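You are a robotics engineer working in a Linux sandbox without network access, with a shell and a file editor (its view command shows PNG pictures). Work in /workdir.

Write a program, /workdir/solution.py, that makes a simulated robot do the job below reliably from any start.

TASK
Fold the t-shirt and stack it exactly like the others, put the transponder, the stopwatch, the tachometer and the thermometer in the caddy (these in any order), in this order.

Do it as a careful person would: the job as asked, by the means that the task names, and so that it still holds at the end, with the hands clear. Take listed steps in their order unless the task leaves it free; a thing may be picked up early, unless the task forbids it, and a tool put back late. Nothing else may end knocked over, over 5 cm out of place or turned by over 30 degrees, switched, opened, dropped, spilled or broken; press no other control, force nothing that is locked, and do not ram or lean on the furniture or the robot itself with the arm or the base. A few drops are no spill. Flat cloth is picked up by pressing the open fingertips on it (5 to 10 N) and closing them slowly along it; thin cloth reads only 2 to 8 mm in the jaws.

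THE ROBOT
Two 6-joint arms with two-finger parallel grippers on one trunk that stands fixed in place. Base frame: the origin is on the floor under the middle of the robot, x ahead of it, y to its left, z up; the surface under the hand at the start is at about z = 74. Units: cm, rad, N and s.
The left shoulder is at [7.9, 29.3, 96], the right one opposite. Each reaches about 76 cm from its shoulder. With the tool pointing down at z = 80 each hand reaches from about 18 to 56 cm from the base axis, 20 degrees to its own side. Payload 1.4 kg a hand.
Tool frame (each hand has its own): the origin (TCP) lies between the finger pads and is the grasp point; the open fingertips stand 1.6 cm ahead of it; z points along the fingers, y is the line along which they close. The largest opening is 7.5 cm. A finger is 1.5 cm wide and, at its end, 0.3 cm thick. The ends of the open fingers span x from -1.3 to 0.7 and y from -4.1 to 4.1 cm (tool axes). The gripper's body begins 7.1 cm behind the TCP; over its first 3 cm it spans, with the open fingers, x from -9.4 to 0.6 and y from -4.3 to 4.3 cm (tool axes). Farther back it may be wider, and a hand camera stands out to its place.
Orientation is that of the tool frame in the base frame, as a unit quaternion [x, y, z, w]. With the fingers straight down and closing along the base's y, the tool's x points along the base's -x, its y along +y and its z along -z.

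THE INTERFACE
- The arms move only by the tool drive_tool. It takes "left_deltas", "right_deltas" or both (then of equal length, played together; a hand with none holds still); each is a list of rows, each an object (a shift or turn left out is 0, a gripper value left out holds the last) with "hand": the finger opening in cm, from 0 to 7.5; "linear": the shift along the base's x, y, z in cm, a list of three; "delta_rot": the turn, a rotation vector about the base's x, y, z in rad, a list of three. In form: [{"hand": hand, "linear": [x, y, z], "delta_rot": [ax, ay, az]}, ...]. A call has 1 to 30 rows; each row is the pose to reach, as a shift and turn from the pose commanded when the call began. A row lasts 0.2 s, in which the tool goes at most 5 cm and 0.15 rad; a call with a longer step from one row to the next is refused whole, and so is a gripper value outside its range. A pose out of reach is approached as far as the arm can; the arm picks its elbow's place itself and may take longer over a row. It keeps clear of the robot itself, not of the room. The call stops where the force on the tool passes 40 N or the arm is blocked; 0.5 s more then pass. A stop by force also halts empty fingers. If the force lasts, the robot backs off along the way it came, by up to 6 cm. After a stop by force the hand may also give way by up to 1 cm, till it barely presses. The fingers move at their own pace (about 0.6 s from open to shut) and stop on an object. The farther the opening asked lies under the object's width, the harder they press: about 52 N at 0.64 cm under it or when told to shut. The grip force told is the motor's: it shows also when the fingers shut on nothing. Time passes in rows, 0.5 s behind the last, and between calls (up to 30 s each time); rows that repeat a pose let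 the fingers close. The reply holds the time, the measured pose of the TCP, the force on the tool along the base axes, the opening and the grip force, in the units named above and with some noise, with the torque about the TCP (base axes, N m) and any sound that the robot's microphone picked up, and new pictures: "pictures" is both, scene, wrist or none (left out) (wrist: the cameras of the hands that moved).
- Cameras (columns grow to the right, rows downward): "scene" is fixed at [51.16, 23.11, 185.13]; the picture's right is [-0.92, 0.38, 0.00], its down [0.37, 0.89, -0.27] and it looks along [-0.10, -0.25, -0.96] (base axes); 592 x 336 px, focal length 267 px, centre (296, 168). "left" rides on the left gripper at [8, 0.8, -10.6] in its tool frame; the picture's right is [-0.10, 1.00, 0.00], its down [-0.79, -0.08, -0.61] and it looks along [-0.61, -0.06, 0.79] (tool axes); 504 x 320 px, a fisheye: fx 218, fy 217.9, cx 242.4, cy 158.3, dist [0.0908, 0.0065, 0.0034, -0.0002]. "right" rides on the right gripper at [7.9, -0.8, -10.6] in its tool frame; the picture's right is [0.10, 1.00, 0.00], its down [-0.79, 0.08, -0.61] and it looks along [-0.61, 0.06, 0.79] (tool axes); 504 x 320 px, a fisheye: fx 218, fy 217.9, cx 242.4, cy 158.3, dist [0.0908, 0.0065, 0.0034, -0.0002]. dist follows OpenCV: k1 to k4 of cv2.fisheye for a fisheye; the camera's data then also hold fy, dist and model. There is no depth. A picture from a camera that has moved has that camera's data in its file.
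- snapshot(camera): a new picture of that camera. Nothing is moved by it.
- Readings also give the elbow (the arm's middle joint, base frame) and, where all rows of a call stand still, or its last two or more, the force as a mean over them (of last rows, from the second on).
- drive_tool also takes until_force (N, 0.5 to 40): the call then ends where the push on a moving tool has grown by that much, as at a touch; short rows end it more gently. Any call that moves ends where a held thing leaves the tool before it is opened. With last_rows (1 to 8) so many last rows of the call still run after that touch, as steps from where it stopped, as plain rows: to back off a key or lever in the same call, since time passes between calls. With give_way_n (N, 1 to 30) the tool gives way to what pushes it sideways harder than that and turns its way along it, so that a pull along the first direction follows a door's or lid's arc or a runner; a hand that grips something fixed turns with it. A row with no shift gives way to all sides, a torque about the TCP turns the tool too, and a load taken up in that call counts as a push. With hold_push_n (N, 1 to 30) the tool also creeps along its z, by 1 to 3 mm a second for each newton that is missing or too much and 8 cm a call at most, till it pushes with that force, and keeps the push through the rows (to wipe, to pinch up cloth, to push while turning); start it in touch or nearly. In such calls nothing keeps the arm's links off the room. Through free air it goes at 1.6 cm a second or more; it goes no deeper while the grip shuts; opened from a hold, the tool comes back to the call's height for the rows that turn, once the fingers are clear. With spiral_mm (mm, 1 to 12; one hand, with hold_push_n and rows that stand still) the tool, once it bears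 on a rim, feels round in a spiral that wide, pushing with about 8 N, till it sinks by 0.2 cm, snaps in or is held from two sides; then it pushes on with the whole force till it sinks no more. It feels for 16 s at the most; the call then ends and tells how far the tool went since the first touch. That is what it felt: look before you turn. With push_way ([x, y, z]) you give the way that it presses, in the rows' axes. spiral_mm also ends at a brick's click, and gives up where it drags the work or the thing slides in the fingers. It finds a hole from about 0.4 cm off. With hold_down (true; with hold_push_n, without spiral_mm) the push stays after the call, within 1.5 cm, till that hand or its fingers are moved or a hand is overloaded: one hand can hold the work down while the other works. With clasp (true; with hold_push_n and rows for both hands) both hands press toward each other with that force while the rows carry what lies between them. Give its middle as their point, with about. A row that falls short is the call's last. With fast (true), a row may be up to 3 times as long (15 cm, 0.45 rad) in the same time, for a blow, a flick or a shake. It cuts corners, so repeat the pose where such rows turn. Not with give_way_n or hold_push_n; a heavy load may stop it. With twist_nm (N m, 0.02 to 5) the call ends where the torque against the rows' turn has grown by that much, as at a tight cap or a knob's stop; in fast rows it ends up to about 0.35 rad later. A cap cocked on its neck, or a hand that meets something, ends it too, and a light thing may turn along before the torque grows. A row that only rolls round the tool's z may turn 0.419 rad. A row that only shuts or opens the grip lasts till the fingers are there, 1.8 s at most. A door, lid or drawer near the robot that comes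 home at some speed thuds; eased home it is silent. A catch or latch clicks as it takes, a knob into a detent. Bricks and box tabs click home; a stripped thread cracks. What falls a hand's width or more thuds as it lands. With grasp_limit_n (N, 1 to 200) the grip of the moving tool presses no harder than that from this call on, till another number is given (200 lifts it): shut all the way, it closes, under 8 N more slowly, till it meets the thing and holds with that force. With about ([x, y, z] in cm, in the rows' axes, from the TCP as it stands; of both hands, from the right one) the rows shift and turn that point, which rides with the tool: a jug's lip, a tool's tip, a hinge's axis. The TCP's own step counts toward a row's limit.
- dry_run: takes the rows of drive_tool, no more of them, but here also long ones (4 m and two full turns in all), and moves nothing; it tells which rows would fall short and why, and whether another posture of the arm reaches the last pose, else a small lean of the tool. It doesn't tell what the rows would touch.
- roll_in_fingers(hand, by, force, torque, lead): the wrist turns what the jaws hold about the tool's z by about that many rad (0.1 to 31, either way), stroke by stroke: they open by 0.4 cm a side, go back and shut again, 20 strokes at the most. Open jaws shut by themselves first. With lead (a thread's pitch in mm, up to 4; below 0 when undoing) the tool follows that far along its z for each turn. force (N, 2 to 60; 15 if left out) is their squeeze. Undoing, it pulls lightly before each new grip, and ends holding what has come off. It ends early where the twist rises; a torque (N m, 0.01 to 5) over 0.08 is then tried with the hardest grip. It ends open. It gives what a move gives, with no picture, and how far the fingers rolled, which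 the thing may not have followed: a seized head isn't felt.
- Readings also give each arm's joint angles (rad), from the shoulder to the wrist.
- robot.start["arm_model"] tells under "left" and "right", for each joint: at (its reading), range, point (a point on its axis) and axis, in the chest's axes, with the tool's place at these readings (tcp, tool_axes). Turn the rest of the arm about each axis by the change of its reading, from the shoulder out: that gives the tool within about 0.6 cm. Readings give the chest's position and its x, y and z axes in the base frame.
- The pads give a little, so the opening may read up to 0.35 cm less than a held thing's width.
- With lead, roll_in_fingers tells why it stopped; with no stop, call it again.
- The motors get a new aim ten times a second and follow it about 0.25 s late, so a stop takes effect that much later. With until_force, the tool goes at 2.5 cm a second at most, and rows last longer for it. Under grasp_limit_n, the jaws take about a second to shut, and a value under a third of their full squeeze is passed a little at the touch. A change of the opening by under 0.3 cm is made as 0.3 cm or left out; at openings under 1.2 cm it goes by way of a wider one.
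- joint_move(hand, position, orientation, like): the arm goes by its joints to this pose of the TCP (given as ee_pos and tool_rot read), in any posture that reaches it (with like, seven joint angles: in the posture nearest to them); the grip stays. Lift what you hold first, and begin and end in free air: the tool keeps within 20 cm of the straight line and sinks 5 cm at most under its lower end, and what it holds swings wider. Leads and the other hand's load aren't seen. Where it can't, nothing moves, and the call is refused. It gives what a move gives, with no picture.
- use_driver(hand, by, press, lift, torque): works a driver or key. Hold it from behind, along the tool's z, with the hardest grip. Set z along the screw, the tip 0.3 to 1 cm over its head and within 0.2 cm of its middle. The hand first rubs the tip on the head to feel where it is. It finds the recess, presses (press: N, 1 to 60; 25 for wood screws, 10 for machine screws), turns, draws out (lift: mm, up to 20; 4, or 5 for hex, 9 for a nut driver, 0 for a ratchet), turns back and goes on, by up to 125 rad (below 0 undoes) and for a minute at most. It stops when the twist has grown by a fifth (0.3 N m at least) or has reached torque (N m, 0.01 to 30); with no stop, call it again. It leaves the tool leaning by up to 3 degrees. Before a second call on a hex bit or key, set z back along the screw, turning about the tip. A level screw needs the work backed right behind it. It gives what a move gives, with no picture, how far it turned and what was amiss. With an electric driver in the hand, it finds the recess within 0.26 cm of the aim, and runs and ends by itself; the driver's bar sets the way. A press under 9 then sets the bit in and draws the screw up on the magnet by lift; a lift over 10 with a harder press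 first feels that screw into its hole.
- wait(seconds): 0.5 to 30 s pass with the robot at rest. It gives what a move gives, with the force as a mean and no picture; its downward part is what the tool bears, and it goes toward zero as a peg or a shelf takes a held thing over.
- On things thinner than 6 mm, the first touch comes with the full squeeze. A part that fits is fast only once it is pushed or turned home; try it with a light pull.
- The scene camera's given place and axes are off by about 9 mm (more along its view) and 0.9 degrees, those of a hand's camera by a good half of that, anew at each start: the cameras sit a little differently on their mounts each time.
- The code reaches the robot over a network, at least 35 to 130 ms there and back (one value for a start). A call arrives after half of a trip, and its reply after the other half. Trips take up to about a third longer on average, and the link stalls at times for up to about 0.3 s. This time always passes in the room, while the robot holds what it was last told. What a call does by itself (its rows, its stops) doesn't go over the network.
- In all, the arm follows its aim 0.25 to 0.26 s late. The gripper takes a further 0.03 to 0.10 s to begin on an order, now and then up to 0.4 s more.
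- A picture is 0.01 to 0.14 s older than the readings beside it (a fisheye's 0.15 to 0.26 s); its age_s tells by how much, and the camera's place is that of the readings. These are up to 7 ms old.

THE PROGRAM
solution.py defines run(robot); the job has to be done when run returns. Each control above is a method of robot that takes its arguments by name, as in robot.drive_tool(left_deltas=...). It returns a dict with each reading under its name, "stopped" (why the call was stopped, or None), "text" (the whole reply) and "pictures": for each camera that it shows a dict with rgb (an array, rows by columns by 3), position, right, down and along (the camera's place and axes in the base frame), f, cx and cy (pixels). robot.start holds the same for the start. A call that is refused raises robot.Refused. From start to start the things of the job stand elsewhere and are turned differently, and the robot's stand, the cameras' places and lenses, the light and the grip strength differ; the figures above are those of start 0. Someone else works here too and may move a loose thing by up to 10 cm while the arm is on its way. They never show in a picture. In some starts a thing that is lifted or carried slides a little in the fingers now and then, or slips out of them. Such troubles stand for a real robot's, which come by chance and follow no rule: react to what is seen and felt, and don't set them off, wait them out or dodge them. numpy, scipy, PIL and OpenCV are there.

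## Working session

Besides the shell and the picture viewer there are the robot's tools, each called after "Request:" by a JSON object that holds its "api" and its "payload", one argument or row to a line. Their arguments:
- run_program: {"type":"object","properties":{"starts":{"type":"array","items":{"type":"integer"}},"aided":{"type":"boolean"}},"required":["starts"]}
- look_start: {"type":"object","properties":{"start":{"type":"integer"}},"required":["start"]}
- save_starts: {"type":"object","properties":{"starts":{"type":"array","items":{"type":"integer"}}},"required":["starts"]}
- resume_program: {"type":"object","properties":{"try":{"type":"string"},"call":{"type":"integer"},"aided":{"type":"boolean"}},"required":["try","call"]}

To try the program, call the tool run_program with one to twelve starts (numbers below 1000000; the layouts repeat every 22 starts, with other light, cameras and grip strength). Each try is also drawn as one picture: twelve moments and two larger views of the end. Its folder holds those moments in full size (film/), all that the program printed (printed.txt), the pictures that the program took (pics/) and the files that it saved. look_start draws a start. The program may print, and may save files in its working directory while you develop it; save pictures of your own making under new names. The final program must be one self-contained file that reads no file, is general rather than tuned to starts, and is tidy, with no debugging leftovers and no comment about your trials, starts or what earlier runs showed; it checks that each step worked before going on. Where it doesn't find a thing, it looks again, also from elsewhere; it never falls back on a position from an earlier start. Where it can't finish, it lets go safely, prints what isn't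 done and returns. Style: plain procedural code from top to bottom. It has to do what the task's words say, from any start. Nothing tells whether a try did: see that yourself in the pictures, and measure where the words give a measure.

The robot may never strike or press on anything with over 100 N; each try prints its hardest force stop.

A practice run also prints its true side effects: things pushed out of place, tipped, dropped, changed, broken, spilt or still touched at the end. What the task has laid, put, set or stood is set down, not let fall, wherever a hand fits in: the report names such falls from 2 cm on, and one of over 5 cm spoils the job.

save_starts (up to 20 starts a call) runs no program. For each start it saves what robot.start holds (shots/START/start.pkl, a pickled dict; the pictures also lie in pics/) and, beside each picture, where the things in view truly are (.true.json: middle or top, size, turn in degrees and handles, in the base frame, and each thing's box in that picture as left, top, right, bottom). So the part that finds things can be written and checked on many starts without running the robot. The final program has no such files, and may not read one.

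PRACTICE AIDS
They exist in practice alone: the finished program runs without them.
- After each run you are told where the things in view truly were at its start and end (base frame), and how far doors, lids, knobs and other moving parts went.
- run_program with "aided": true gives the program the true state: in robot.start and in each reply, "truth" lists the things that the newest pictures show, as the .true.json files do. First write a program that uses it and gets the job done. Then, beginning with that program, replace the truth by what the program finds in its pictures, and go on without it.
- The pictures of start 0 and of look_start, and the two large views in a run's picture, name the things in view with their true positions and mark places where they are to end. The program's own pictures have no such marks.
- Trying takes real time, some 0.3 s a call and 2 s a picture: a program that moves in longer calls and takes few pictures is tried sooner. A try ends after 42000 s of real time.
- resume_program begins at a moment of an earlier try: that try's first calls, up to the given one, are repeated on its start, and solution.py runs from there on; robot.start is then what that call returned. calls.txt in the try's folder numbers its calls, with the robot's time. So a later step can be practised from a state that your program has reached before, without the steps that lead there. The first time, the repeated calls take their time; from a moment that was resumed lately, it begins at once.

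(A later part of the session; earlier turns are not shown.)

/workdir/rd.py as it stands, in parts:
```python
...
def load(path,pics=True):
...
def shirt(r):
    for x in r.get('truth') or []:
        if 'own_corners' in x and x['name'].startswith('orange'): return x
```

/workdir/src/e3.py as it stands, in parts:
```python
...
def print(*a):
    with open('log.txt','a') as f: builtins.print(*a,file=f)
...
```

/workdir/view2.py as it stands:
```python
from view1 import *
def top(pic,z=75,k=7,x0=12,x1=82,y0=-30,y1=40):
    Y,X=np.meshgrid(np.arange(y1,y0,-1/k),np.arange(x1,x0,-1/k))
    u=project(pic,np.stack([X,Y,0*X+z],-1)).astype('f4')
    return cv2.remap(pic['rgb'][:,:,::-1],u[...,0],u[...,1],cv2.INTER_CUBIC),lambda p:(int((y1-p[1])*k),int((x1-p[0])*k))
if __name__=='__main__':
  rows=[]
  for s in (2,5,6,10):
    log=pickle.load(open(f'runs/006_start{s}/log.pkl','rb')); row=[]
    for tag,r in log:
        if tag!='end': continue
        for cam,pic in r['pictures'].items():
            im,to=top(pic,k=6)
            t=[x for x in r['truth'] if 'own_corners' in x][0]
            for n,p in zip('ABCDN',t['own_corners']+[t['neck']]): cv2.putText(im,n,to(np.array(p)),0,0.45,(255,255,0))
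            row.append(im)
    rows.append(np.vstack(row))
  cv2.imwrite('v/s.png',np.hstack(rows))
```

```bash
cd /workdir; cat src/f_air.py src/dbg.py src/e5.py
```

```text
# ---------------------------------------------------------------- opening the shirt in the air

HANG_Z = 134.0
GRAB_TILT = 1.05
CLOTH_IN_JAWS = 0.08


def hang_point(rig):
    return np.array([50.0, rig["middle"], HANG_Z])


def watch_pose(rig, side):
    """Where the free hand's camera sees the lower end of the hanging shirt."""
    point = hang_point(rig)
    heading = bearing(side, point)
    return pose_at(side, [point[0] - 19 * np.cos(heading), point[1] - 19 * np.sin(heading), 103], heading, GRAB_TILT)


def lower_edge(picture, mask, origin, forward, offsets):
    """Heights of the cloth's lower edge, taken to hang in the upright plane through origin."""
    heights = np.arange(origin[2] + 12, origin[2] - 9, -0.1)
    grid = [origin[0], origin[1], 0] + offsets[:, None] * np.cross(UP, forward) + heights[:, None, None] * UP
    cloth = sample(mask, project(picture, grid)) > 0.5
    return np.where(cloth, heights[:, None], heights[0]).min(0)


def hanging_cloth(picture, origin, forward):
    """The hanging shirt's mask in a hand's picture, and its lowest point in the plane through origin."""
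    mask = morph(colour_mask(cv2.blur(balanced(picture), (3, 3)), "cloth"), cv2.MORPH_OPEN, 1)
    found, lowest = np.zeros(mask.shape, np.float32), None
    for patch in patches(mask, 60):
        d = rays(picture, pixels_of(patch))
        points = picture["position"] + d * ((origin - picture["position"]) @ forward / np.maximum(d @ forward, 0.01))[:, None]
        if np.median(np.linalg.norm(points[:, :2] - origin[:2], axis=1)) < 11:
            found[patch] = 1
            tip = points[points[:, 2].argmin()]
            if lowest is None or tip[2] < lowest[2]:
                lowest = tip
    return found, lowest


def take_lowest_point(rig, side):
    """The free hand, from its watch pose, takes the lowest point of the hanging shirt."""
    top = hang_point(rig)
    heading = bearing(side, top)
    forward, axes = np.array([np.cos(heading), np.sin(heading), 0]), tool_axes(heading, GRAB_TILT)
    for attempt in range(3):
        tip = hanging_cloth(take_picture(rig, side), top, forward)[1]
        if tip is None:
            return False
        tip[2] = np.clip(tip[2], TABLE + 5, HANG_Z - 16)
        views = []
        for rise in (9, 1):
            drive(rig, stage({side: within_reach(side, tip - 13 * axes[:, 2] + rise * UP, axes)}, {side: 7}, hold=1))
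            picture = take_picture(rig, side)
            views.append((picture, *hanging_cloth(picture, top, forward)))
        if views[1][2] is not None:
            eye, ray = picture["position"], views[1][2] - picture["position"]
            offsets = np.arange(-2.5, 2.6, 0.25)
            places = [eye + ray * (1 + depth / (ray @ forward)) for depth in np.arange(-10, 12, 0.5)]
            misfit = [np.minimum(np.abs(np.subtract(*(lower_edge(p, m, place, forward, offsets)
                                                      for p, m, _ in views))), 1.5).mean()
                      + 0.01 * abs((place - top) @ forward) for place in places]
            tip = places[int(np.argmin(misfit))]
            low = lower_edge(picture, views[1][1], tip, forward, offsets) < tip[2] + 2
            target = tip + offsets[low].mean() * np.cross(UP, forward) + (1.8 + 0.7 * attempt) * UP + 0.3 * axes[:, 2]
            target[2] = np.clip(target[2], TABLE + 5.5, HANG_Z - 14)
            note('tip', tip, 'target', target, 'misfit', round(min(misfit), 2), brief())
            drive(rig, stage({side: within_reach(side, target - 6 * axes[:, 2], axes)}),
                  stage({side: within_reach(side, target, axes)}, step=3.1, hold=1), stage(hands={side: 0}))
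            if opening(rig, side) > CLOTH_IN_JAWS:
                return True
        drive(rig, stage({side: watch_pose(rig, side)}, {side: 7}, hold=1))
    return False


def hand_over(rig, taker):
    """Both hands hold the shirt: they turn it, kept taut, till the lower hand is on top, and the other lets go."""
    giver, top = OTHER[taker], hang_point(rig)
    apart = np.clip(np.linalg.norm(rig["aim"]["left"][0] - rig["aim"]["right"][0]) - 2, 18, 40)
    stages = []
    for angle, span, height in ((0.6, apart, -0.5 * apart - 1), (1.2, apart, -0.4 * apart), (1.9, min(apart, 28), -8)):
        half = span / 2 * np.array([0, SIGN[giver] * np.sin(angle), np.cos(angle)])
        middle = top + [0, SIGN[giver] * 2 * angle, height]
        stages.append(stage({giver: pose_at(giver, middle + half, tilt=0.6),
                             taker: pose_at(taker, middle - half, tilt=0.6)}))
    drive(rig, *stages, stage(hands={giver: 7}),
          stage({taker: pose_at(taker, top), giver: watch_pose(rig, giver)}, hold=2))



import builtins, pickle, time, types, traceback, zlib
np.set_printoptions(precision=1, suppress=True, linewidth=170, legacy='1.25')
DBG = dict(t0=time.time(), n=0, truth=None)
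def note(*a):
    with open('log.txt', 'a') as f: builtins.print(*a, file=f)
def spy(robot):
    def wrap(name):
        def call(**k):
            r = getattr(robot, name)(**k); DBG['n'] += 1
            who = '/'.join(f.name for f in traceback.extract_stack()[:-1] if f.filename == spy.__code__.co_filename and f.name not in ('run', 'drive', 'main', '<dictcomp>', '<listcomp>'))
            extra = [l[:170] for l in r['text'].split('\n') if not l.startswith(('left_', 'right_', 'chest', 't:', 'stops so')) and 'joints allow' not in l]
            line = f"#{DBG['n']} t={r.get('t')} real={time.time()-DBG['t0']:.0f} {who}"
            for s in SIDES:
                if s + '_deltas' in k:
                    line += f" {s[0].upper()}{np.array(r[s+'_ee_pos'])} F{np.array(r[s+'_ft_force']).round().astype(int)} g{r[s+'_finger_gap']}/{r[s+'_finger_force']:.0f}"
            note(line, ' !! ' + str(extra) if extra and name != 'snapshot' else '')
            for x in r.get('truth') or []:
                if 'own_corners' in x and r['pictures']: DBG['truth'] = x
            save(dict(r, who=who, n=DBG['n'], args=k))
            return r
        return call
    def save(r):
        r = dict(r, pictures={c: dict(p, rgb=cv2.imencode('.png', p['rgb'], [cv2.IMWRITE_PNG_COMPRESSION, 1])[1]) for c, p in r['pictures'].items()})
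        with open('log.pkl', 'ab') as f: pickle.dump(r, f)
    save(dict(robot.start, who='start', n=0, args={}))
    return types.SimpleNamespace(start=robot.start, Refused=robot.Refused, **{n: wrap(n) for n in ('drive_tool', 'snapshot', 'wait', 'dry_run', 'joint_move')})

LAYOUTS={0: {'transponder': [40.1, 29.0], 'stopwatch': [51.9, 40.1], 'tachometer': [40.3, 39.9], 'thermometer': [63.9, 26.0]}, 1: {'transponder': [51.3, 25.2], 'stopwatch': [44.9, 30.3], 'tachometer': [53.6, 36.7], 'thermometer': [60.6, 24.1]}, 2: {'transponder': [43.2, 30.4], 'stopwatch': [44.0, 40.7], 'tachometer': [52.8, 39.0], 'thermometer': [61.3, 30.1]}, 3: {'transponder': [44.0, 33.5], 'stopwatch': [55.4, 50.1], 'tachometer': [51.2, 43.2], 'thermometer': [59.4, 32.2]}, 4: {'transponder': [64.3, 21.9], 'stopwatch': [55.1, 39.6], 'tachometer': [42.2, 31.2], 'thermometer': [48.8, 25.7]}, 5: {'transponder': [46.2, 33.2], 'stopwatch': [59.9, 41.8], 'tachometer': [47.4, 55.3], 'thermometer': [57.7, 32.3]}, 6: {'transponder': [43.4, 28.9], 'stopwatch': [53.9, 34.3], 'tachometer': [62.2, 32.8], 'thermometer': [51.7, 26.2]}, 7: {'transponder': [41.6, 33.4], 'stopwatch': [50.6, 48.0], 'tachometer': [49.7, 37.9], 'thermometer': [53.9, 29.7]}, 8: {'transponder': [53.3, 21.9], 'stopwatch': [47.3, 41.0], 'tachometer': [47.1, 32.0], 'thermometer': [62.6, 22.6]}, 9: {'transponder': [47.8, 36.0], 'stopwatch': [43.4, 45.5], 'tachometer': [43.8, 53.5], 'thermometer': [61.8, 34.0]}, 10: {'transponder': [43.1, 40.7], 'stopwatch': [44.0, 50.7], 'tachometer': [66.4, 47.5], 'thermometer': [52.1, 35.9]}, 11: {'transponder': [51.3, 21.9], 'stopwatch': [69.4, 28.3], 'tachometer': [43.7, 43.1], 'thermometer': [59.5, 22.5]}, 12: {'transponder': [45.9, 30.0], 'stopwatch': [44.7, 37.9], 'tachometer': [66.9, 32.7], 'thermometer':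 [53.4, 23.9]}, 13: {'transponder': [41.9, 23.9], 'stopwatch': [52.1, 37.2], 'tachometer': [65.7, 27.5], 'thermometer': [48.0, 23.3]}, 14: {'transponder': [56.2, 19.4], 'stopwatch': [47.8, 42.8], 'tachometer': [51.5, 33.6], 'thermometer': [61.8, 23.6]}, 15: {'transponder': [42.2, 29.0], 'stopwatch': [47.4, 44.8], 'tachometer': [57.9, 39.3], 'thermometer': [49.7, 28.8]}, 16: {'transponder': [44.6, 36.3], 'stopwatch': [62.5, 38.0], 'tachometer': [42.8, 50.6], 'thermometer': [52.1, 33.4]}, 17: {'transponder': [47.2, 23.6], 'stopwatch': [52.3, 41.1], 'tachometer': [55.1, 31.9], 'thermometer': [56.5, 19.5]}, 18: {'transponder': [45.7, 36.2], 'stopwatch': [46.4, 50.7], 'tachometer': [63.7, 41.1], 'thermometer': [62.3, 32.1]}, 19: {'transponder': [47.6, 34.7], 'stopwatch': [43.3, 43.0], 'tachometer': [55.9, 48.2], 'thermometer': [58.5, 35.2]}, 20: {'transponder': [44.9, 24.9], 'stopwatch': [68.3, 37.4], 'tachometer': [44.5, 34.4], 'thermometer': [53.0, 24.9]}, 21: {'transponder': [48.0, 25.8], 'stopwatch': [56.1, 42.5], 'tachometer': [50.1, 33.9], 'thermometer': [68.3, 23.1]}}
def layout_id(robot):
    T={x['name']:x for x in robot.start['truth']}
    return min(LAYOUTS,key=lambda i:np.mean([np.linalg.norm(np.subtract(T[n]['centre'][:2],p)) for n,p in LAYOUTS[i].items() if n in T]))
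def brief():
    t=DBG['truth']
    return t and ' '.join(f"{n}{np.array(p)}" for n,p in zip('ABCDN',t['own_corners']+[t['neck']]))+f" top {t['top_z']} open {t['lies_open']}"

def take_picture(rig, cam):
    return rig['robot'].snapshot(camera=cam)['pictures'][cam]
def look(rig,tag,wrist=False):
    drive(rig, stage({s: pose_at(s,[28,SIGN[s]*33,102],-SIGN[s]*0.8,0.6) for s in SIDES},{s:7 for s in SIDES},hold=1),pictures='both')
    note('LOOK',tag,brief()); t=DBG['truth']
    return [np.r_[p[:2],TABLE] for p in t['own_corners']+[t['neck']]]+[np.r_[t['centre'][:2],TABLE]]
def grab(rig,spots,**k):
    plan,c=plan_pinch(rig,spots); note('plan',{s:(spots[s][0],round(spots[s][1],2)) for s in spots},plan and {s:np.round(plan[s],2).tolist() for s in plan})
    for _ in range(4):
        if plan is None:
            spots={s:(v[0]-1.5*level(bearing(s,v[0])),)+v[1:] for s,v in spots.items()}; plan,c=plan_pinch(rig,spots); note('nearer',plan)
    if plan is None: raise Stop
    todo=dict(spots)
    for attempt in range(2):
        got=pinch(rig,todo,plan,k.get('gap',rig['gap']),rig['press']+attempt)
        todo={s:(v[0]+level(v[1]),)+v[1:] for s,v in todo.items() if s not in got}
        if not todo: return plan
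        note('MISSED',list(todo))
    raise Stop
class Stop(Exception): pass
def stretch(rig,span,yaws,z,rise={'left':0,'right':0},n=4):
    for k in range(n):
        drive(rig,stage({s:held_pose(s,[48,rig['middle']+SIGN[s]*span/2,z+rise[s]],yaws[s],0,0) for s in SIDES},hold=1))
        lag=sum(SIGN[s]*(rig['aim'][s][0][1]-measured(rig,s)[0][1]) for s in SIDES); note('span',round(span,1),'lag',round(lag,1))
        if lag>1.2 or k==n-1: break
        span+=2.5
    return span-lag
def lay(rig,span,yaws,drop,end,way,rise={'left':0,'right':0},run=7):
    travel=0 if way>0 else np.pi
    def both(left,h,lead):
        out={}
        for s in SIDES:
            hh=h(drop+rise[s]); x=end+way*(rise[s]-left(drop+rise[s]))
            out[s]=held_pose(s,[np.clip(x,23,72),rig['middle']+SIGN[s]*span/2,TABLE+hh],yaws[s],travel,lead if x>36 else 0)
        return out
    drive(rig,stage(both(lambda d:d+run,lambda d:d+3,0)),stage(both(lambda d:d-3,lambda d:d-4,0),step=3.5),stage(both(lambda d:d/2,lambda d:d/2,0.2),step=4),
          stage(both(lambda d:5,lambda d:5,0.4),step=4),stage(both(lambda d:0,lambda d:1.2,0.5),step=2.5))
def pair(rig,p,q,ip,iq):
    if p[1]<q[1]: p,q,ip,iq=q,p,iq,ip
    twist=wrapped(np.pi/2-angle_of(p-q))
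    plan=grab(rig,{'left':(p,ip,twist),'right':(q,iq,twist)})
    drive(rig,stage(shifted(rig,SIDES,9*UP)))
    return {s:plan[s][0]+twist for s in SIDES}
def fold(rig,jobs,gap=None,high=1.0,land=2.0):
    # jobs: side -> (inner finger point, inward angle, its distance from the fold line)
    plan=grab(rig,{s:(p,a,0) for s,(p,a,d) in jobs.items()},gap=gap or rig['gap'])
    st=[]
    for t in np.linspace(0,1,7)[1:]:
        st.append(stage(kept_apart({s:held_pose(s,p+level(a)*(d-0.5)*(1-np.cos(np.pi*t))+UP*(high*d*0.85*np.sin(np.pi*t)+land*t),plan[s][0],a,rig['lead']*min(1,2*t)*((p+2*d*level(a))[0]>34 or abs(np.cos(a))<0.5)) for s,(p,a,d) in jobs.items()}),step=4))
    drive(rig,*st,pictures='wrist'); let_go(rig,list(jobs),list(jobs.values())[0][1])
def run(robot):
    try: go(robot)
    except Stop: note('STOP')
def go(robot):
    i=layout_id(robot); k=STARTS.index(i) if i in STARTS else i
    robot=spy(robot); rig=dict(robot=robot,reply=robot.start); rig['aim']={s:measured(rig,s) for s in SIDES}
    T={x['name']:x for x in robot.start['truth'][::-1]}
    sideways=k%2; rig['gap']=(4.0,5.5)[k//2%2]; bite=rig['gap']-1.3; rig['press']=1.5; rig['lead']=0.55; hemhalf=(10,8.5,7)[k//4%3]
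    note('VARIANT sideways',sideways,'gap',rig['gap'],'hemhalf',hemhalf)
    pile=np.array(T['folded club t-shirt']['centre']); sh=T['orange club t-shirt']; c=np.r_[sh['centre'][:2],TABLE]
    lo,hi=pile[1]+11,T['caddy']['centre'][1]-8; rig['middle']=(lo+hi)/2
    rig['obstacles']=[ROBOT_PLATE,(np.array([pile[0]+19,pile[1]-20,74]),np.array([pile[0]+45,pile[1]+16.5,82.4]))]
    C=np.r_[sh['own_corners'][2][:2],TABLE]; side='left' if C[1]>c[1] and sideways else 'right'
    drive(rig,stage({OTHER[side]:pose_at(OTHER[side],[26,SIGN[OTHER[side]]*27,103])}))
    grab(rig,{side:(C+3.5*unit(c-C),angle_of(c-C),0)},gap=6)
    drive(rig,stage(shifted(rig,[side],20*UP)),stage({side:pose_at(side,hang_point(rig)),OTHER[side]:watch_pose(rig,OTHER[side])},hold=2))
    side=OTHER[side]
    for n in range(3):
        if not take_lowest_point(rig,side): note('FAILED'); return
        L=np.linalg.norm(rig['aim']['left'][0]-rig['aim']['right'][0]); note('LENGTH',round(L,1))
        if n==2 or L>39: break
        hand_over(rig,side); side=OTHER[side]
    mid=hang_point(rig)-L/2*UP; half=(L-2)/2*np.array([0,SIGN[side]*0.75,-0.66])
    drive(rig,stage({side:pose_at(side,mid+half,tilt=0.6),OTHER[side]:pose_at(OTHER[side],mid-half,tilt=0.6)}))
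    yaws={s:-SIGN[s]*1.2 for s in SIDES}
    span=stretch(rig,L-1,yaws,112)
    lay(rig,min(span-1,hi-lo-6),yaws,30,29,-1); let_go(rig,SIDES,np.pi)
    A,B,C,D,N,c=look(rig,'diagonal')
    if A[0]>B[0]: A,B,C,D=B,A,D,C; chir=-1
    else: chir=1
    ib=unit(unit(A-B)+unit(C-B)); LEN=44
    if sideways:
        rise={}
        for rnd in range(2):
            if rnd==0: ic=unit(c-C); p,q=B+(bite+1)*ib,C+bite*ic
            else:
                v=unit(N-(A+B)/2); u=np.cross(UP,v); u*=np.sign(u[0])
                if A[0]<B[0]: A,B,C,D=B,A,D,C; chir=-chir
                ib=ic=u; p,q=B+bite*u+2*v,C+bite*u-0.5*v
            b_left=p[1]>q[1]; way=1 if (b_left==(chir>0)) else -1
            yaws=pair(rig,p,q,angle_of(ib),angle_of(ic))
            rise={'left':0 if b_left else 8,'right':8 if b_left else 0}
            span=stretch(rig,31,yaws,117,rise)
            lay(rig,span-0.5,yaws,39,32 if way<0 else 61,way,rise); let_go(rig,SIDES,0 if way>0 else np.pi)
            A2,B2,C2,D2,N,c=look(rig,'sideways')
            A,B,C,D=(A2,B2,C2,D2) if chir>0 else (B2,A2,D2,C2)
            if DBG['truth']['lies_open']>0.88: break
    else:
        ia=unit(unit(B-A)+unit(c-A)); p,q=B+(bite+1)*ib,A+bite*ia
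        b_left=p[1]>q[1]; way=-1 if (b_left==(chir>0)) else 1
        yaws=pair(rig,p,q,angle_of(ib),angle_of(ia))
        span=stretch(rig,26,yaws,121)
        lay(rig,span-0.5,yaws,41,25 if way<0 else 61,way); let_go(rig,SIDES,0 if way>0 else np.pi)
        A,B,C,D,N,c=look(rig,'hem')
    if DBG['truth']['lies_open']<0.6: return
    A,B,C,D,N=[np.r_[p[:2],TABLE] for p in DBG['truth']['own_corners']+[DBG['truth']['neck']]]
    drive(rig,stage({s:pose_at(s,[46,rig['middle']+SIGN[s]*16,104],-SIGN[s]*1.2,0.7) for s in SIDES},hold=2),pictures='wrist')
    if not sideways: drive(rig,stage({s: pose_at(s,[28,SIGN[s]*33,102],-SIGN[s]*0.8,0.6) for s in SIDES}))
    M=(A+B)/2; v=unit(N-M); u=np.cross(UP,v); u*=np.sign(u@(B-A)); LEN=(N-M)@v+1.5; note('LEN',LEN,'W',(B-A)@u)
    for sg,hem,slv in sorted(((1,B,C),(-1,A,D)),key=lambda e:-e[1][0]):
        w=-sg*u; ps=slv+(bite+0.7)*w-2.5*v; ph=hem+bite*w+2.5*v
        js=(ps,angle_of(w),(M-ps)@w-10.7); jh=(ph,angle_of(w),(M-ph)@w-hemhalf)
        if sideways: fold(rig,dict(zip(SIDES,(js,jh) if v[1]>0 else (jh,js))))
        else:
            s='left' if w[1]<0 else 'right'
            fold(rig,{s:js}); take_picture(rig,OTHER[s]); fold(rig,{s:jh})
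        look(rig,'side fold')
    crease=LEN-23
    over=(v[1]>0) if sideways else (v[0]>0)
    w=-v if over else v; end=N+1.0*v if over else M; d=(22.5 if over else crease)-4
    if sideways: fold(rig,{'left':(end+(5 if over else 4)*w,angle_of(w),d-over)},gap=5.5,high=0.8,land=3)
    else:
        t=u*np.sign(u[1]); fold(rig,{s:(end+4*w+SIGN[s]*(7.5 if over else max(6,hemhalf-2.5))*t,angle_of(w),d) for s in SIDES},gap=5,high=0.8,land=3)
    A,B,C,D,N,c=look(rig,'cross fold')
    front=angle_of(-w if over else w); twist=wrapped(np.pi-front)
    if abs(twist)>2.6: twist=-abs(twist) if twist<0 else twist-2*np.pi
    plan=grab(rig,{'right':(N-6*w,angle_of(-w),twist+0.6)},gap=7.5); yaw=plan['right'][0]
    P=lambda x,h,lead:{'right':held_pose('right',[pile[0]+x,pile[1],78.1+h],yaw+twist,0,lead)}
    drive(rig,stage({'right':held_pose('right',N-18*w+24*UP,yaw,0,0)},step=4),stage({'left':pose_at('left',[28,pile[1]+42,95],tilt=1.2)}),pictures='both')
    drive(rig,stage(P(-7,21,0),hold=1),pictures='both')
    drive(rig,stage(P(-8,16,0)),stage(P(0,9,0.3),step=3),stage(P(7,3,0.55),step=3)); let_go(rig,['right'],0)
    drive(rig,stage({'right':pose_at('right',[pile[0]+8,pile[1]+12,100],-0.6,0.5)},hold=2),pictures='both'); note('END',DBG['truth'])
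STARTS=[0,1,2,3,4,5,6,7,8,9,10,11]
```

```bash
cd /workdir; cat view4.py rd.py fake.py t5.py; python3 -c "
from rd import *
L=load('runs/008_start11')
for r in L:
    if r['n'] in (30,39) or r is L[-1]:
        print(r['n'],r['who'],shirt(r))
print([x for x in L[0]['truth'] if 'fold' in x['name']])
"; python3 view4.py 008 4 5 'go/look' 0 1 2 3 4 5 6 7 8 9 10 11 | tail -3
```

```text
from view2 import *
from rd import *
import re
# view4.py run cols k who-regex starts...
ims=[]
for s in map(int,sys.argv[5:]):
    log=load(f'runs/{sys.argv[1]}_start{s}')
    for i,r in enumerate(log):
        if 'scene' in r['pictures'] and re.search(sys.argv[4],r['who']):
            im,to=top(r['pictures']['scene'],k=float(sys.argv[3]),x0=12,x1=78,y0=-35,y1=35); t=shirt(r)
            if t:
              for n,p in zip('ABCDN',t['own_corners']+[t['neck']]): cv2.putText(im,n,to(np.array(p)),0,0.4,(255,255,0))
            cv2.putText(im,f"{s} #{i}",(3,15),0,0.5,(0,255,255)); ims.append(im)
c=int(sys.argv[2]); ims+=[0*ims[0]]*(-len(ims)%c)
cv2.imwrite('v/s.png',np.vstack([np.hstack(ims[i:i+c]) for i in range(0,len(ims),c)]))
import pickle,cv2,numpy as np
def load(path,pics=True):
    out=[]
    with open(path+'/log.pkl','rb') as f:
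        while True:
            try: r=pickle.load(f)
            except EOFError: break
            if pics:
                for p in r['pictures'].values(): p['rgb']=cv2.imdecode(p['rgb'],cv2.IMREAD_UNCHANGED)
            out.append(r)
    return out
def shirt(r):
    for x in r.get('truth') or []:
        if 'own_corners' in x and x['name'].startswith('orange'): return x
# kinematic stand-in for the robot: checks step limits and reach of a program's rows
import pickle,json,numpy as np
from scipy.spatial.transform import Rotation
class Refused(Exception): pass
class Fake:
    Refused=Refused
    def __init__(s,ns,start=0):
        s.ns=ns; s.start=pickle.load(open(f'/workdir/shots/{start}/start.pkl','rb'))
        s.start['truth']=json.load(open(f'/workdir/shots/{start}/pics/000_scene.true.json'))['things']; s.r=dict(s.start)
    def drive_tool(s,**k):
        r=dict(s.r,text='',pictures={}); tr={}
        for side in ('left','right'):
            p=np.array(r[side+'_ee_pos']); R=Rotation.from_quat(r[side+'_tool_rot']); a=(p,R); tr[side]=[(p,R.as_matrix())]
            for row in k.get(side+'_deltas',[]):
                b=(p+row['linear'],Rotation.from_rotvec(row['delta_rot'])*R); f=3 if k.get('fast') else 1
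                assert np.linalg.norm(b[0]-a[0])<=5*f and (b[1]*a[1].inv()).magnitude()<=.15*f,'step'
                m=s.ns['joints_for'](side,b[0],b[1].as_matrix())
                if m[1]<0: print('REACH',side,b[0],m[0].round(2).tolist())
                a=b; tr[side].append((b[0],b[1].as_matrix()))
                if 'hand' in row: r[side+'_finger_gap']=max(row['hand'],0.3)
            r[side+'_ee_pos']=a[0].tolist(); r[side+'_tool_rot']=a[1].as_quat().tolist()
        n=max(len(v) for v in tr.values()); r['t']=round(r['t']+0.2*n+0.4,1)
        g=min(s.ns['arm_gap']({x:v[min(i,len(v)-1)] for x,v in tr.items()}) for i in range(n))
        if g<3.5: print('GAP',round(g,1),r['t'],[f.name for f in __import__('traceback').extract_stack()[3:-3]])
        s.r=r; return r
    def snapshot(s,camera): return dict(s.r,pictures={camera:s.start['pictures'][camera]})
    def wait(s,seconds): return s.r
import sys,time; sys.path.insert(0,'/workdir')
import numpy as np,pickle
from fake import Fake
ns={}; exec(compile(open('/workdir/solution.py').read(),'sol','exec'),ns)
look0=ns['look']
for st in range(12):
    print('--',st); f=Fake(ns,st); m=1 if st//2%2 else -1; ch=st//4%2
    def tl(rig,side):
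        top=ns['hang_point'](rig); h=ns['bearing'](side,top)
        ns['drive'](rig,ns['stage']({side:ns['within_reach'](side,top-46*ns['UP'],ns['tool_axes'](h,1.05))})); return True
    def look(rig,tag):
        y=rig['middle']; far=rig['aim']['left'][0][0]>45; P=None
        if tag=='diagonal': P=[[28,m*22],[52,-m*2],[28,-m*22],[55,m*8],[48,-m*8]]
        if tag=='hem': P=[[64,17*m],[64,-17*m],[28,-25*m],[28,25*m],[22,0]] if far else [[22,17*m],[22,-17*m],[58,-25*m],[58,25*m],[64,0]]
        if tag=='sideways': P=[[30,m*19],[64,m*19],[72,-m*17],[22,-m*17],[47,-m*23]] if far else [[63,m*19],[29,m*19],[21,-m*17],[71,-m*17],[46,-m*23]]
        if tag=='cross fold': P=[[46,-22] if st%2 else [23,0]]*5
        if P:
            P=[[a,b+y,74] for a,b in P]
            if ch: P=[P[1],P[0],P[3],P[2],P[4]]
            ns['DBG']['truth']=dict(own_corners=P[:4],neck=P[4],centre=np.mean(P,0),top_z=75,lies_open=0.8)
        return look0(rig,tag)
    ns['take_lowest_point']=tl; ns['look']=look
    f.r.pop('truth'); t=time.time()
    ns['run'](f); print(f.r['t'],round(time.time()-t,1))
30 go/look {'name': 'orange club t-shirt', 'centre': [45.3, -5.7, 74.4], 'corners': [[67.2, -17.2, 74.3], [60.4, 19.4, 75.2], [29.3, 18.0, 75.1], [22.7, -21.1, 74.7]], 'top_z': 77.2, 'own_corners': [[29.8, 16.7, 76.3], [60.1, 19.3, 74.2], [70.3, -12.0, 74.2], [22.9, -20.3, 75.9]], 'lies_open': 0.91, 'neck': [46.9, -26.9, 74.2]}
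39 go/look {'name': 'orange club t-shirt', 'centre': [46.2, -5.2, 75.0], 'corners': [[50.7, 18.6, 74.3], [37.5, 18.8, 74.5], [37.3, -26.6, 74.7], [53.6, -27.4, 74.2]], 'top_z': 78.5, 'own_corners': [[42.2, 17.5, 75.5], [50.9, 18.3, 76.8], [51.0, -9.6, 75.5], [44.8, -19.7, 76.8]], 'lies_open': 0.47, 'neck': [47.6, -27.0, 74.2]}
49 go {'name': 'orange club t-shirt', 'centre': [28.5, -36.8, 80.7], 'corners': [[40.3, -38.9, 80.2], [32.0, -26.6, 77.8], [19.7, -30.1, 78.5], [25.0, -49.9, 80.2]], 'top_z': 86.8, 'own_corners': [[29.9, -34.9, 80.8], [29.9, -43.5, 84.2], [25.7, -39.0, 79.9], [34.6, -34.9, 80.5]], 'lies_open': 0.2, 'neck': [34.2, -38.1, 79.8]}
[{'name': 'folded club t-shirt', 'centre': [29.7, -39.5, 77.1], 'size': [21.5, 24.4, 2.1], 'yaw': -91.0, 'tilt': 0, 'foot_top_z': [76.1, 78.1]}, {'name': 'folded club t-shirt', 'centre': [29.5, -40.5, 75.0], 'size': [21.5, 24.4, 2.1], 'yaw': -94.0, 'tilt': 0, 'foot_top_z': [73.8, 76.2]}]
```

View /workdir/v/s.png

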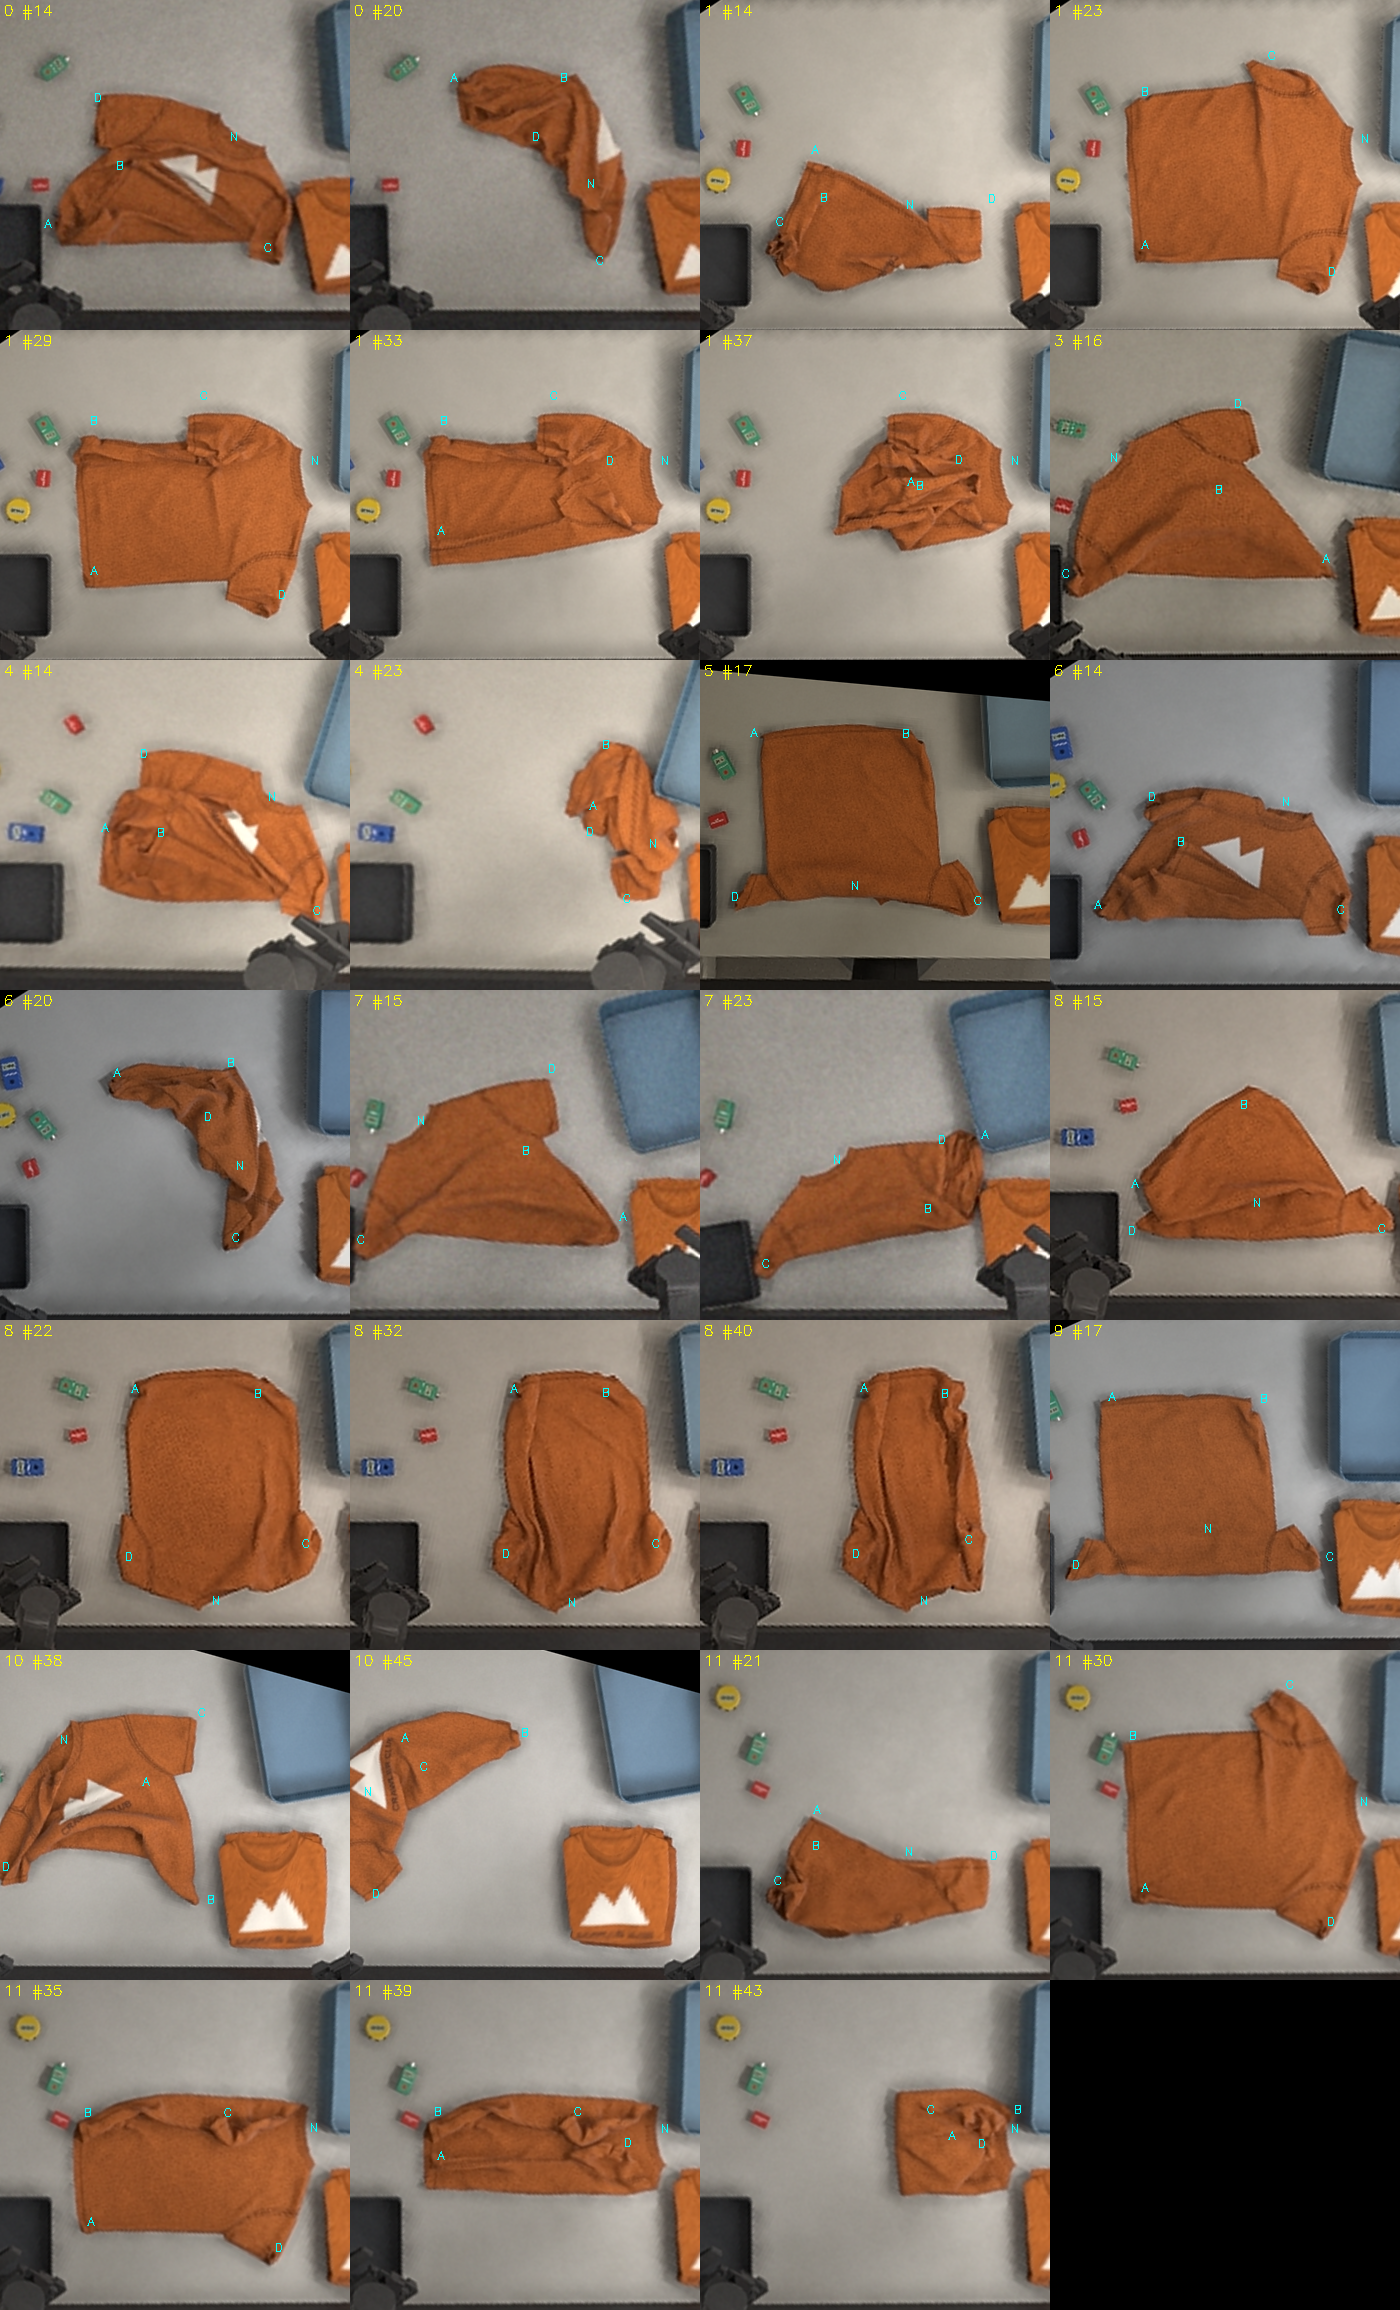

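```bash
cd /workdir; cat > lay.py <<'E'
import json,pickle,numpy as np
def things(s): return json.load(open(f'/workdir/shots/{s}/pics/000_scene.true.json'))['things']
if __name__=='__main__':
  for s in range(22):
    T=things(s); D={x['name']:x for x in T[::-1]}
    P=[x for x in T if x['name'].startswith('folded')]
    p=np.array(P[0]['centre']); b=[x for x in T if 'basket' in x['name']]
    it=min((D[n]['centre'] for n in ('transponder','stopwatch','tachometer','thermometer') if n in D),key=lambda c:c[1])
    a=np.radians(P[0]['yaw']+90); e=np.array([np.cos(a),np.sin(a)]); l=np.array([-e[1],e[0]])
    g=p[:2]+8*e+8.5*l
    print(s,'pile',p[:2],P[0]['yaw'],'low',P[1]['centre'][:2],P[1]['yaw'],'caddy',D['caddy']['centre'][:2],D['caddy'].get('yaw'),'free',round(p[1]+11,1),round(D['caddy']['centre'][1]-8,1),'item',it[:2],'rL',round(np.hypot(g[0]-6,g[1]-30),1),b and (b[0]['centre'][:2],b[0]['size'],b[0]['yaw']))
  print(D['caddy'],D['tachometer'],[x['name'] for x in T])
E
python3 lay.py; grep -h "!!" runs/008_start*/log.txt | cut -c1-330 | head -20; cat runs/008_start2/log.txt | cut -c1-200 | tail -32
```

```text
0 pile [ 30.4 -32.9] -83.0 low [30.7, -33.3] -85.0 caddy [28.2, 36.7] -90.0 free -21.9 28.7 item [63.9, 26.0] rL 62.0 []
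1 pile [ 28.9 -39.5] -89.0 low [28.7, -40.3] -92.0 caddy [28.2, 31.7] -90.0 free -28.5 23.7 item [60.6, 24.1] rL 68.2 []
2 pile [ 29.7 -37.7] -92.0 low [29.4, -38.7] -94.0 caddy [28.2, 36.7] -90.0 free -26.7 28.7 item [61.3, 30.1] rL 67.5 []
3 pile [ 30.1 -32.8] -89.0 low [29.9, -33.6] -91.0 caddy [28.2, 41.7] -90.0 free -21.8 33.7 item [59.4, 32.2] rL 62.9 []
4 pile [ 30.1 -42.8] -89.0 low [29.9, -43.6] -91.0 caddy [28.2, 31.7] -90.0 free -31.8 23.7 item [64.3, 21.9] rL 71.7 []
5 pile [ 37.8 -32. ] -87.0 low [37.7, -32.6] -90.0 caddy [33.2, 41.7] -90.0 free -21.0 33.7 item [57.7, 32.3] rL 66.1 []
6 pile [ 32.  -37.2] -94.0 low [31.7, -38.4] -96.0 caddy [28.2, 36.7] -90.0 free -26.2 28.7 item [51.7, 26.2] rL 68.6 []
7 pile [ 30.  -32.2] -88.0 low [29.7, -33.0] -91.0 caddy [28.2, 41.7] -90.0 free -21.2 33.7 item [53.9, 29.7] rL 62.1 []
8 pile [ 29.  -42.2] -88.0 low [28.8, -43.0] -91.0 caddy [28.2, 31.7] -90.0 free -31.2 23.7 item [53.3, 21.9] rL 70.5 []
9 pile [ 31.1 -33. ] -91.0 low [30.8, -33.9] -93.0 caddy [28.2, 41.7] -90.0 free -22.0 33.7 item [61.8, 34.0] rL 64.0 []
10 pile [ 30.6 -21. ] -87.0 low [30.6, -21.6] -89.0 caddy [28.2, 46.7] -90.0 free -10.0 38.7 item [52.1, 35.9] rL 53.0 []
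11 pile [ 29.7 -39.5] -91.0 low [29.5, -40.5] -94.0 caddy [28.2, 31.7] -90.0 free -28.5 23.7 item [51.3, 21.9] rL 68.9 []
12 pile [ 30.1 -34. ] -85.0 low [30.3, -34.5] -88.0 caddy [28.2, 36.7] -90.0 free -23.0 28.7 item [53.4, 23.9] rL 63.2 []
13 pile [ 30.  -40.2] -87.0 low [30.0, -40.8] -89.0 caddy [28.2, 31.7] -90.0 free -29.2 23.7 item [48.0, 23.3] rL 68.9 []
#25 t=59.7 real=1867 go/fold/grab/pinch L[58.4 14.3 77.8] F[-6  2  0] g3.96/0 R[63.8 -7.8 78.7] F[-4 -1  0] g3.96/0  !! ['stopped in row 11 (right hand): the force on the tool passed its limit at 54 N (the readings are from after the stop); the commanded pose is now the measured one']
#17 t=39.3 real=1319 go/pair/grab/pinch L[29.7 31.7 79. ] F[2 0 2] g5.54/0 R[42.8  1.9 78. ] F[-5 -3  0] g5.45/0  !! ['stopped in row 15 (left hand): the force on the tool passed its limit at 73 N (the readings are from after the stop); the commanded pose is now the measured one']
#18 t=42.2 real=1386 go/pair/grab/pinch L[30.5 28.8 75.6] F[1 0 0] g2.44/0 R[42.5  3.4 76.8] F[-6 -5  1] g1.22/0  !! ['stopped in row 11 (left hand): the force on the tool passed its limit at 52 N (the readings are from after the stop); the commanded pose is now the measured one']
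#17 t=41.3 real=1385 go/stretch L[ 44.5  11.8 105.4] F[ 0  0 -2] g0.0/0 R[ 44.3 -10.2 105. ] F[-1  0 -1] g0.35/17  !! ['stopped in row 6 (left hand): the held thing left the tool; the commanded pose is now the measured one']
#20 t=46.6 real=1700 go/look L[ 28.2  32.9 100.3] F[ 0  1 -3] g6.99/0 R[ 28.4 -32.8 102.3] F[ 0  0 -1] g6.97/0  !! ['stopped in row 11 (left hand): the arm was blocked; the commanded pose is now the measured one']
#24 t=61.3 real=2012 go/pair/grab/pinch L[23.5 22.  79. ] F[3 2 1] g5.5/0 R[35.4 -7.7 77.5] F[1 1 0] g5.5/0  !! ['stopped in row 21 (left hand): the force on the tool passed its limit at 83 N (the readings are from after the stop); the commanded pose is now the measured one']
#25 t=63.1 real=2084 go/pair/grab/pinch L[25.9 21.6 79.2] F[1 1 2] g5.5/0 R[36.1 -7.4 78.1] F[ 0 -1 -2] g5.5/0  !! ['stopped in row 6 (left hand): the force on the tool passed its limit at 85 N (the readings are from after the stop); the commanded pose is now the measured one']
#16 t=32.3 real=1272 go/pair/grab/pinch L[38.7 18.3 77.6] F[-1  0 -2] g3.98/0 R[52.6 -3.2 77.1] F[0 1 0] g3.94/0  !! ['stopped in row 13 (right hand): the force on the tool passed its limit at 82 N (the readings are from after the stop); the commanded pose is now the measured one']
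#39 t=89.0 real=2511 go/fold/let_go R[58.9 -6.7 84. ] F[-4 -2  0] g5.03/0  !! ["right hand out of reach, approached as far as the arm can: row 3 (row 3: the arm can't take that pose from this posture; short by 1.2 cm and 0.017 rad)"]
#18 t=35.1 real=1329 go/pair/grab/pinch L[23.2 29.5 76.1] F[0 0 0] g0.2/0 R[56.3 16.4 76.6] F[ 0 -1  0] g0.28/24  !! ['stopped in row 22 (left hand): the force on the tool passed its limit at 40 N (the readings are from after the stop); the commanded pose is now the measured one']
#19 t=37.9 real=1405 go/pair/grab/pinch L[23.6 29.1 76. ] F[1 0 0] g1.38/0 R[55.8 15.9 76.3] F[-4 -4  2] g1.0/0  !! ['stopped in row 11 (left hand): the force on the tool passed its limit at 40 N (the readings are from after the stop); the commanded pose is now the measured one']
VARIANT sideways 0 gap 5.5 hemhalf 10
#1 t=1.0 real=3 go L[ 26.2  26.8 103.1] F[2 0 2] g7.51/0 
plan {'right': (array([45. , -3.9, 74. ]), 1.74)} {'right': [0.17, 0.0]}
#2 t=4.8 real=220 go/grab/pinch R[45.5 -4.3 76.3] F[-6 -5  7] g0.29/14 
#3 t=9.0 real=462 go L[ 34.2  11.6 103. ] F[0 0 2] g7.51/0 R[ 50.1   0.9 133.5] F[-1 -1 -1] g0.29/13 
#4 t=None real=467 go/take_lowest_point/take_picture 
#5 t=10.5 real=532 go/take_lowest_point L[ 38.    3.  108.6] F[-1  1 -2] g6.99/0 
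#6 t=None real=537 go/take_lowest_point/take_picture 
#7 t=11.8 real=587 go/take_lowest_point L[ 37.9   2.9 101. ] F[0 0 1] g6.99/0 
#8 t=None real=591 go/take_lowest_point/take_picture 
tip [46.4 -2.7 93.6] target [47.1 -2.  95.2] misfit 0.69 A[ 52.   -4.1 114.8] B[ 57.2  -2.5 120.9] C[ 49.7  -2.7 126.6] D[47.3 -1.6 94. ] N[ 60.7   1.3 109. ] top 135.1 open 0.11
#9 t=14.4 real=705 go/take_lowest_point L[47.  -2.  95.2] F[-1  1  1] g0.0/46 
#10 t=16.2 real=774 go/take_lowest_point L[ 34.4  11.2 103.1] F[ 2 -2  2] g7.02/0 
#11 t=None real=778 go/take_lowest_point/take_picture 
#12 t=17.7 real=832 go/take_lowest_point L[ 38.    3.4 108.5] F[-1  2 -2] g7.02/0 
#13 t=None real=835 go/take_lowest_point/take_picture 
#14 t=18.9 real=875 go/take_lowest_point L[ 38.1   3.3 101.1] F[1 0 1] g7.02/0 
#15 t=None real=878 go/take_lowest_point/take_picture 
tip [46.7 -2.2 93.3] target [47.3 -1.7 95.7] misfit 0.46 A[ 52.1  -4.1 114.7] B[ 57.2  -2.4 120.9] C[ 49.7  -2.7 126.7] D[47.6 -1.6 93.3] N[ 60.7   1.4 109. ] top 135.1 open 0.11
#16 t=21.6 real=956 go/take_lowest_point L[47.3 -1.8 95.8] F[0 0 0] g0.0/46 
#17 t=23.3 real=1001 go/take_lowest_point L[ 34.4  11.2 103.3] F[ 1 -2  1] g6.99/0 
#18 t=None real=1004 go/take_lowest_point/take_picture 
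#19 t=24.8 real=1044 go/take_lowest_point L[ 38.2   3.4 108.8] F[ 0  0 -2] g6.99/0 
#20 t=None real=1047 go/take_lowest_point/take_picture 
#21 t=26.1 real=1081 go/take_lowest_point L[ 38.1   3.4 101.3] F[0 0 0] g6.99/0 
#22 t=None real=1084 go/take_lowest_point/take_picture 
tip [47.1 -2.5 93.2] target [47.8 -2.  96.3] misfit 0.42 A[ 52.2  -4.1 114.8] B[ 57.3  -2.3 120.9] C[ 49.7  -2.8 126.7] D[47.7 -1.8 93.3] N[ 60.7   1.5 109. ] top 135.1 open 0.11
#23 t=28.7 real=1158 go/take_lowest_point L[47.6 -1.9 96.2] F[-1  1  0] g0.0/46 
#24 t=30.4 real=1206 go/take_lowest_point L[ 34.5  11.4 103.3] F[ 1 -2  1] g7.02/0 
FAILEDTraceback (most recent call last):
  File "/workdir/lay.py", line 11, in <module>
    print(s,'pile',p[:2],P[0]['yaw'],'low',P[1]['centre'][:2],P[1]['yaw'],'caddy',D['caddy']['centre'][:2],D['caddy'].get('yaw'),'free',round(p[1]+11,1),round(D['caddy']['centre'][1]-8,1),'item',it[:2],'rL',round(np.hypot(g[0]-6,g[1]-30),1),b and (b[0]['centre'][:2],b[0]['size'],b[0]['yaw']))
                                           ~^^^
IndexError: list index out of range
```

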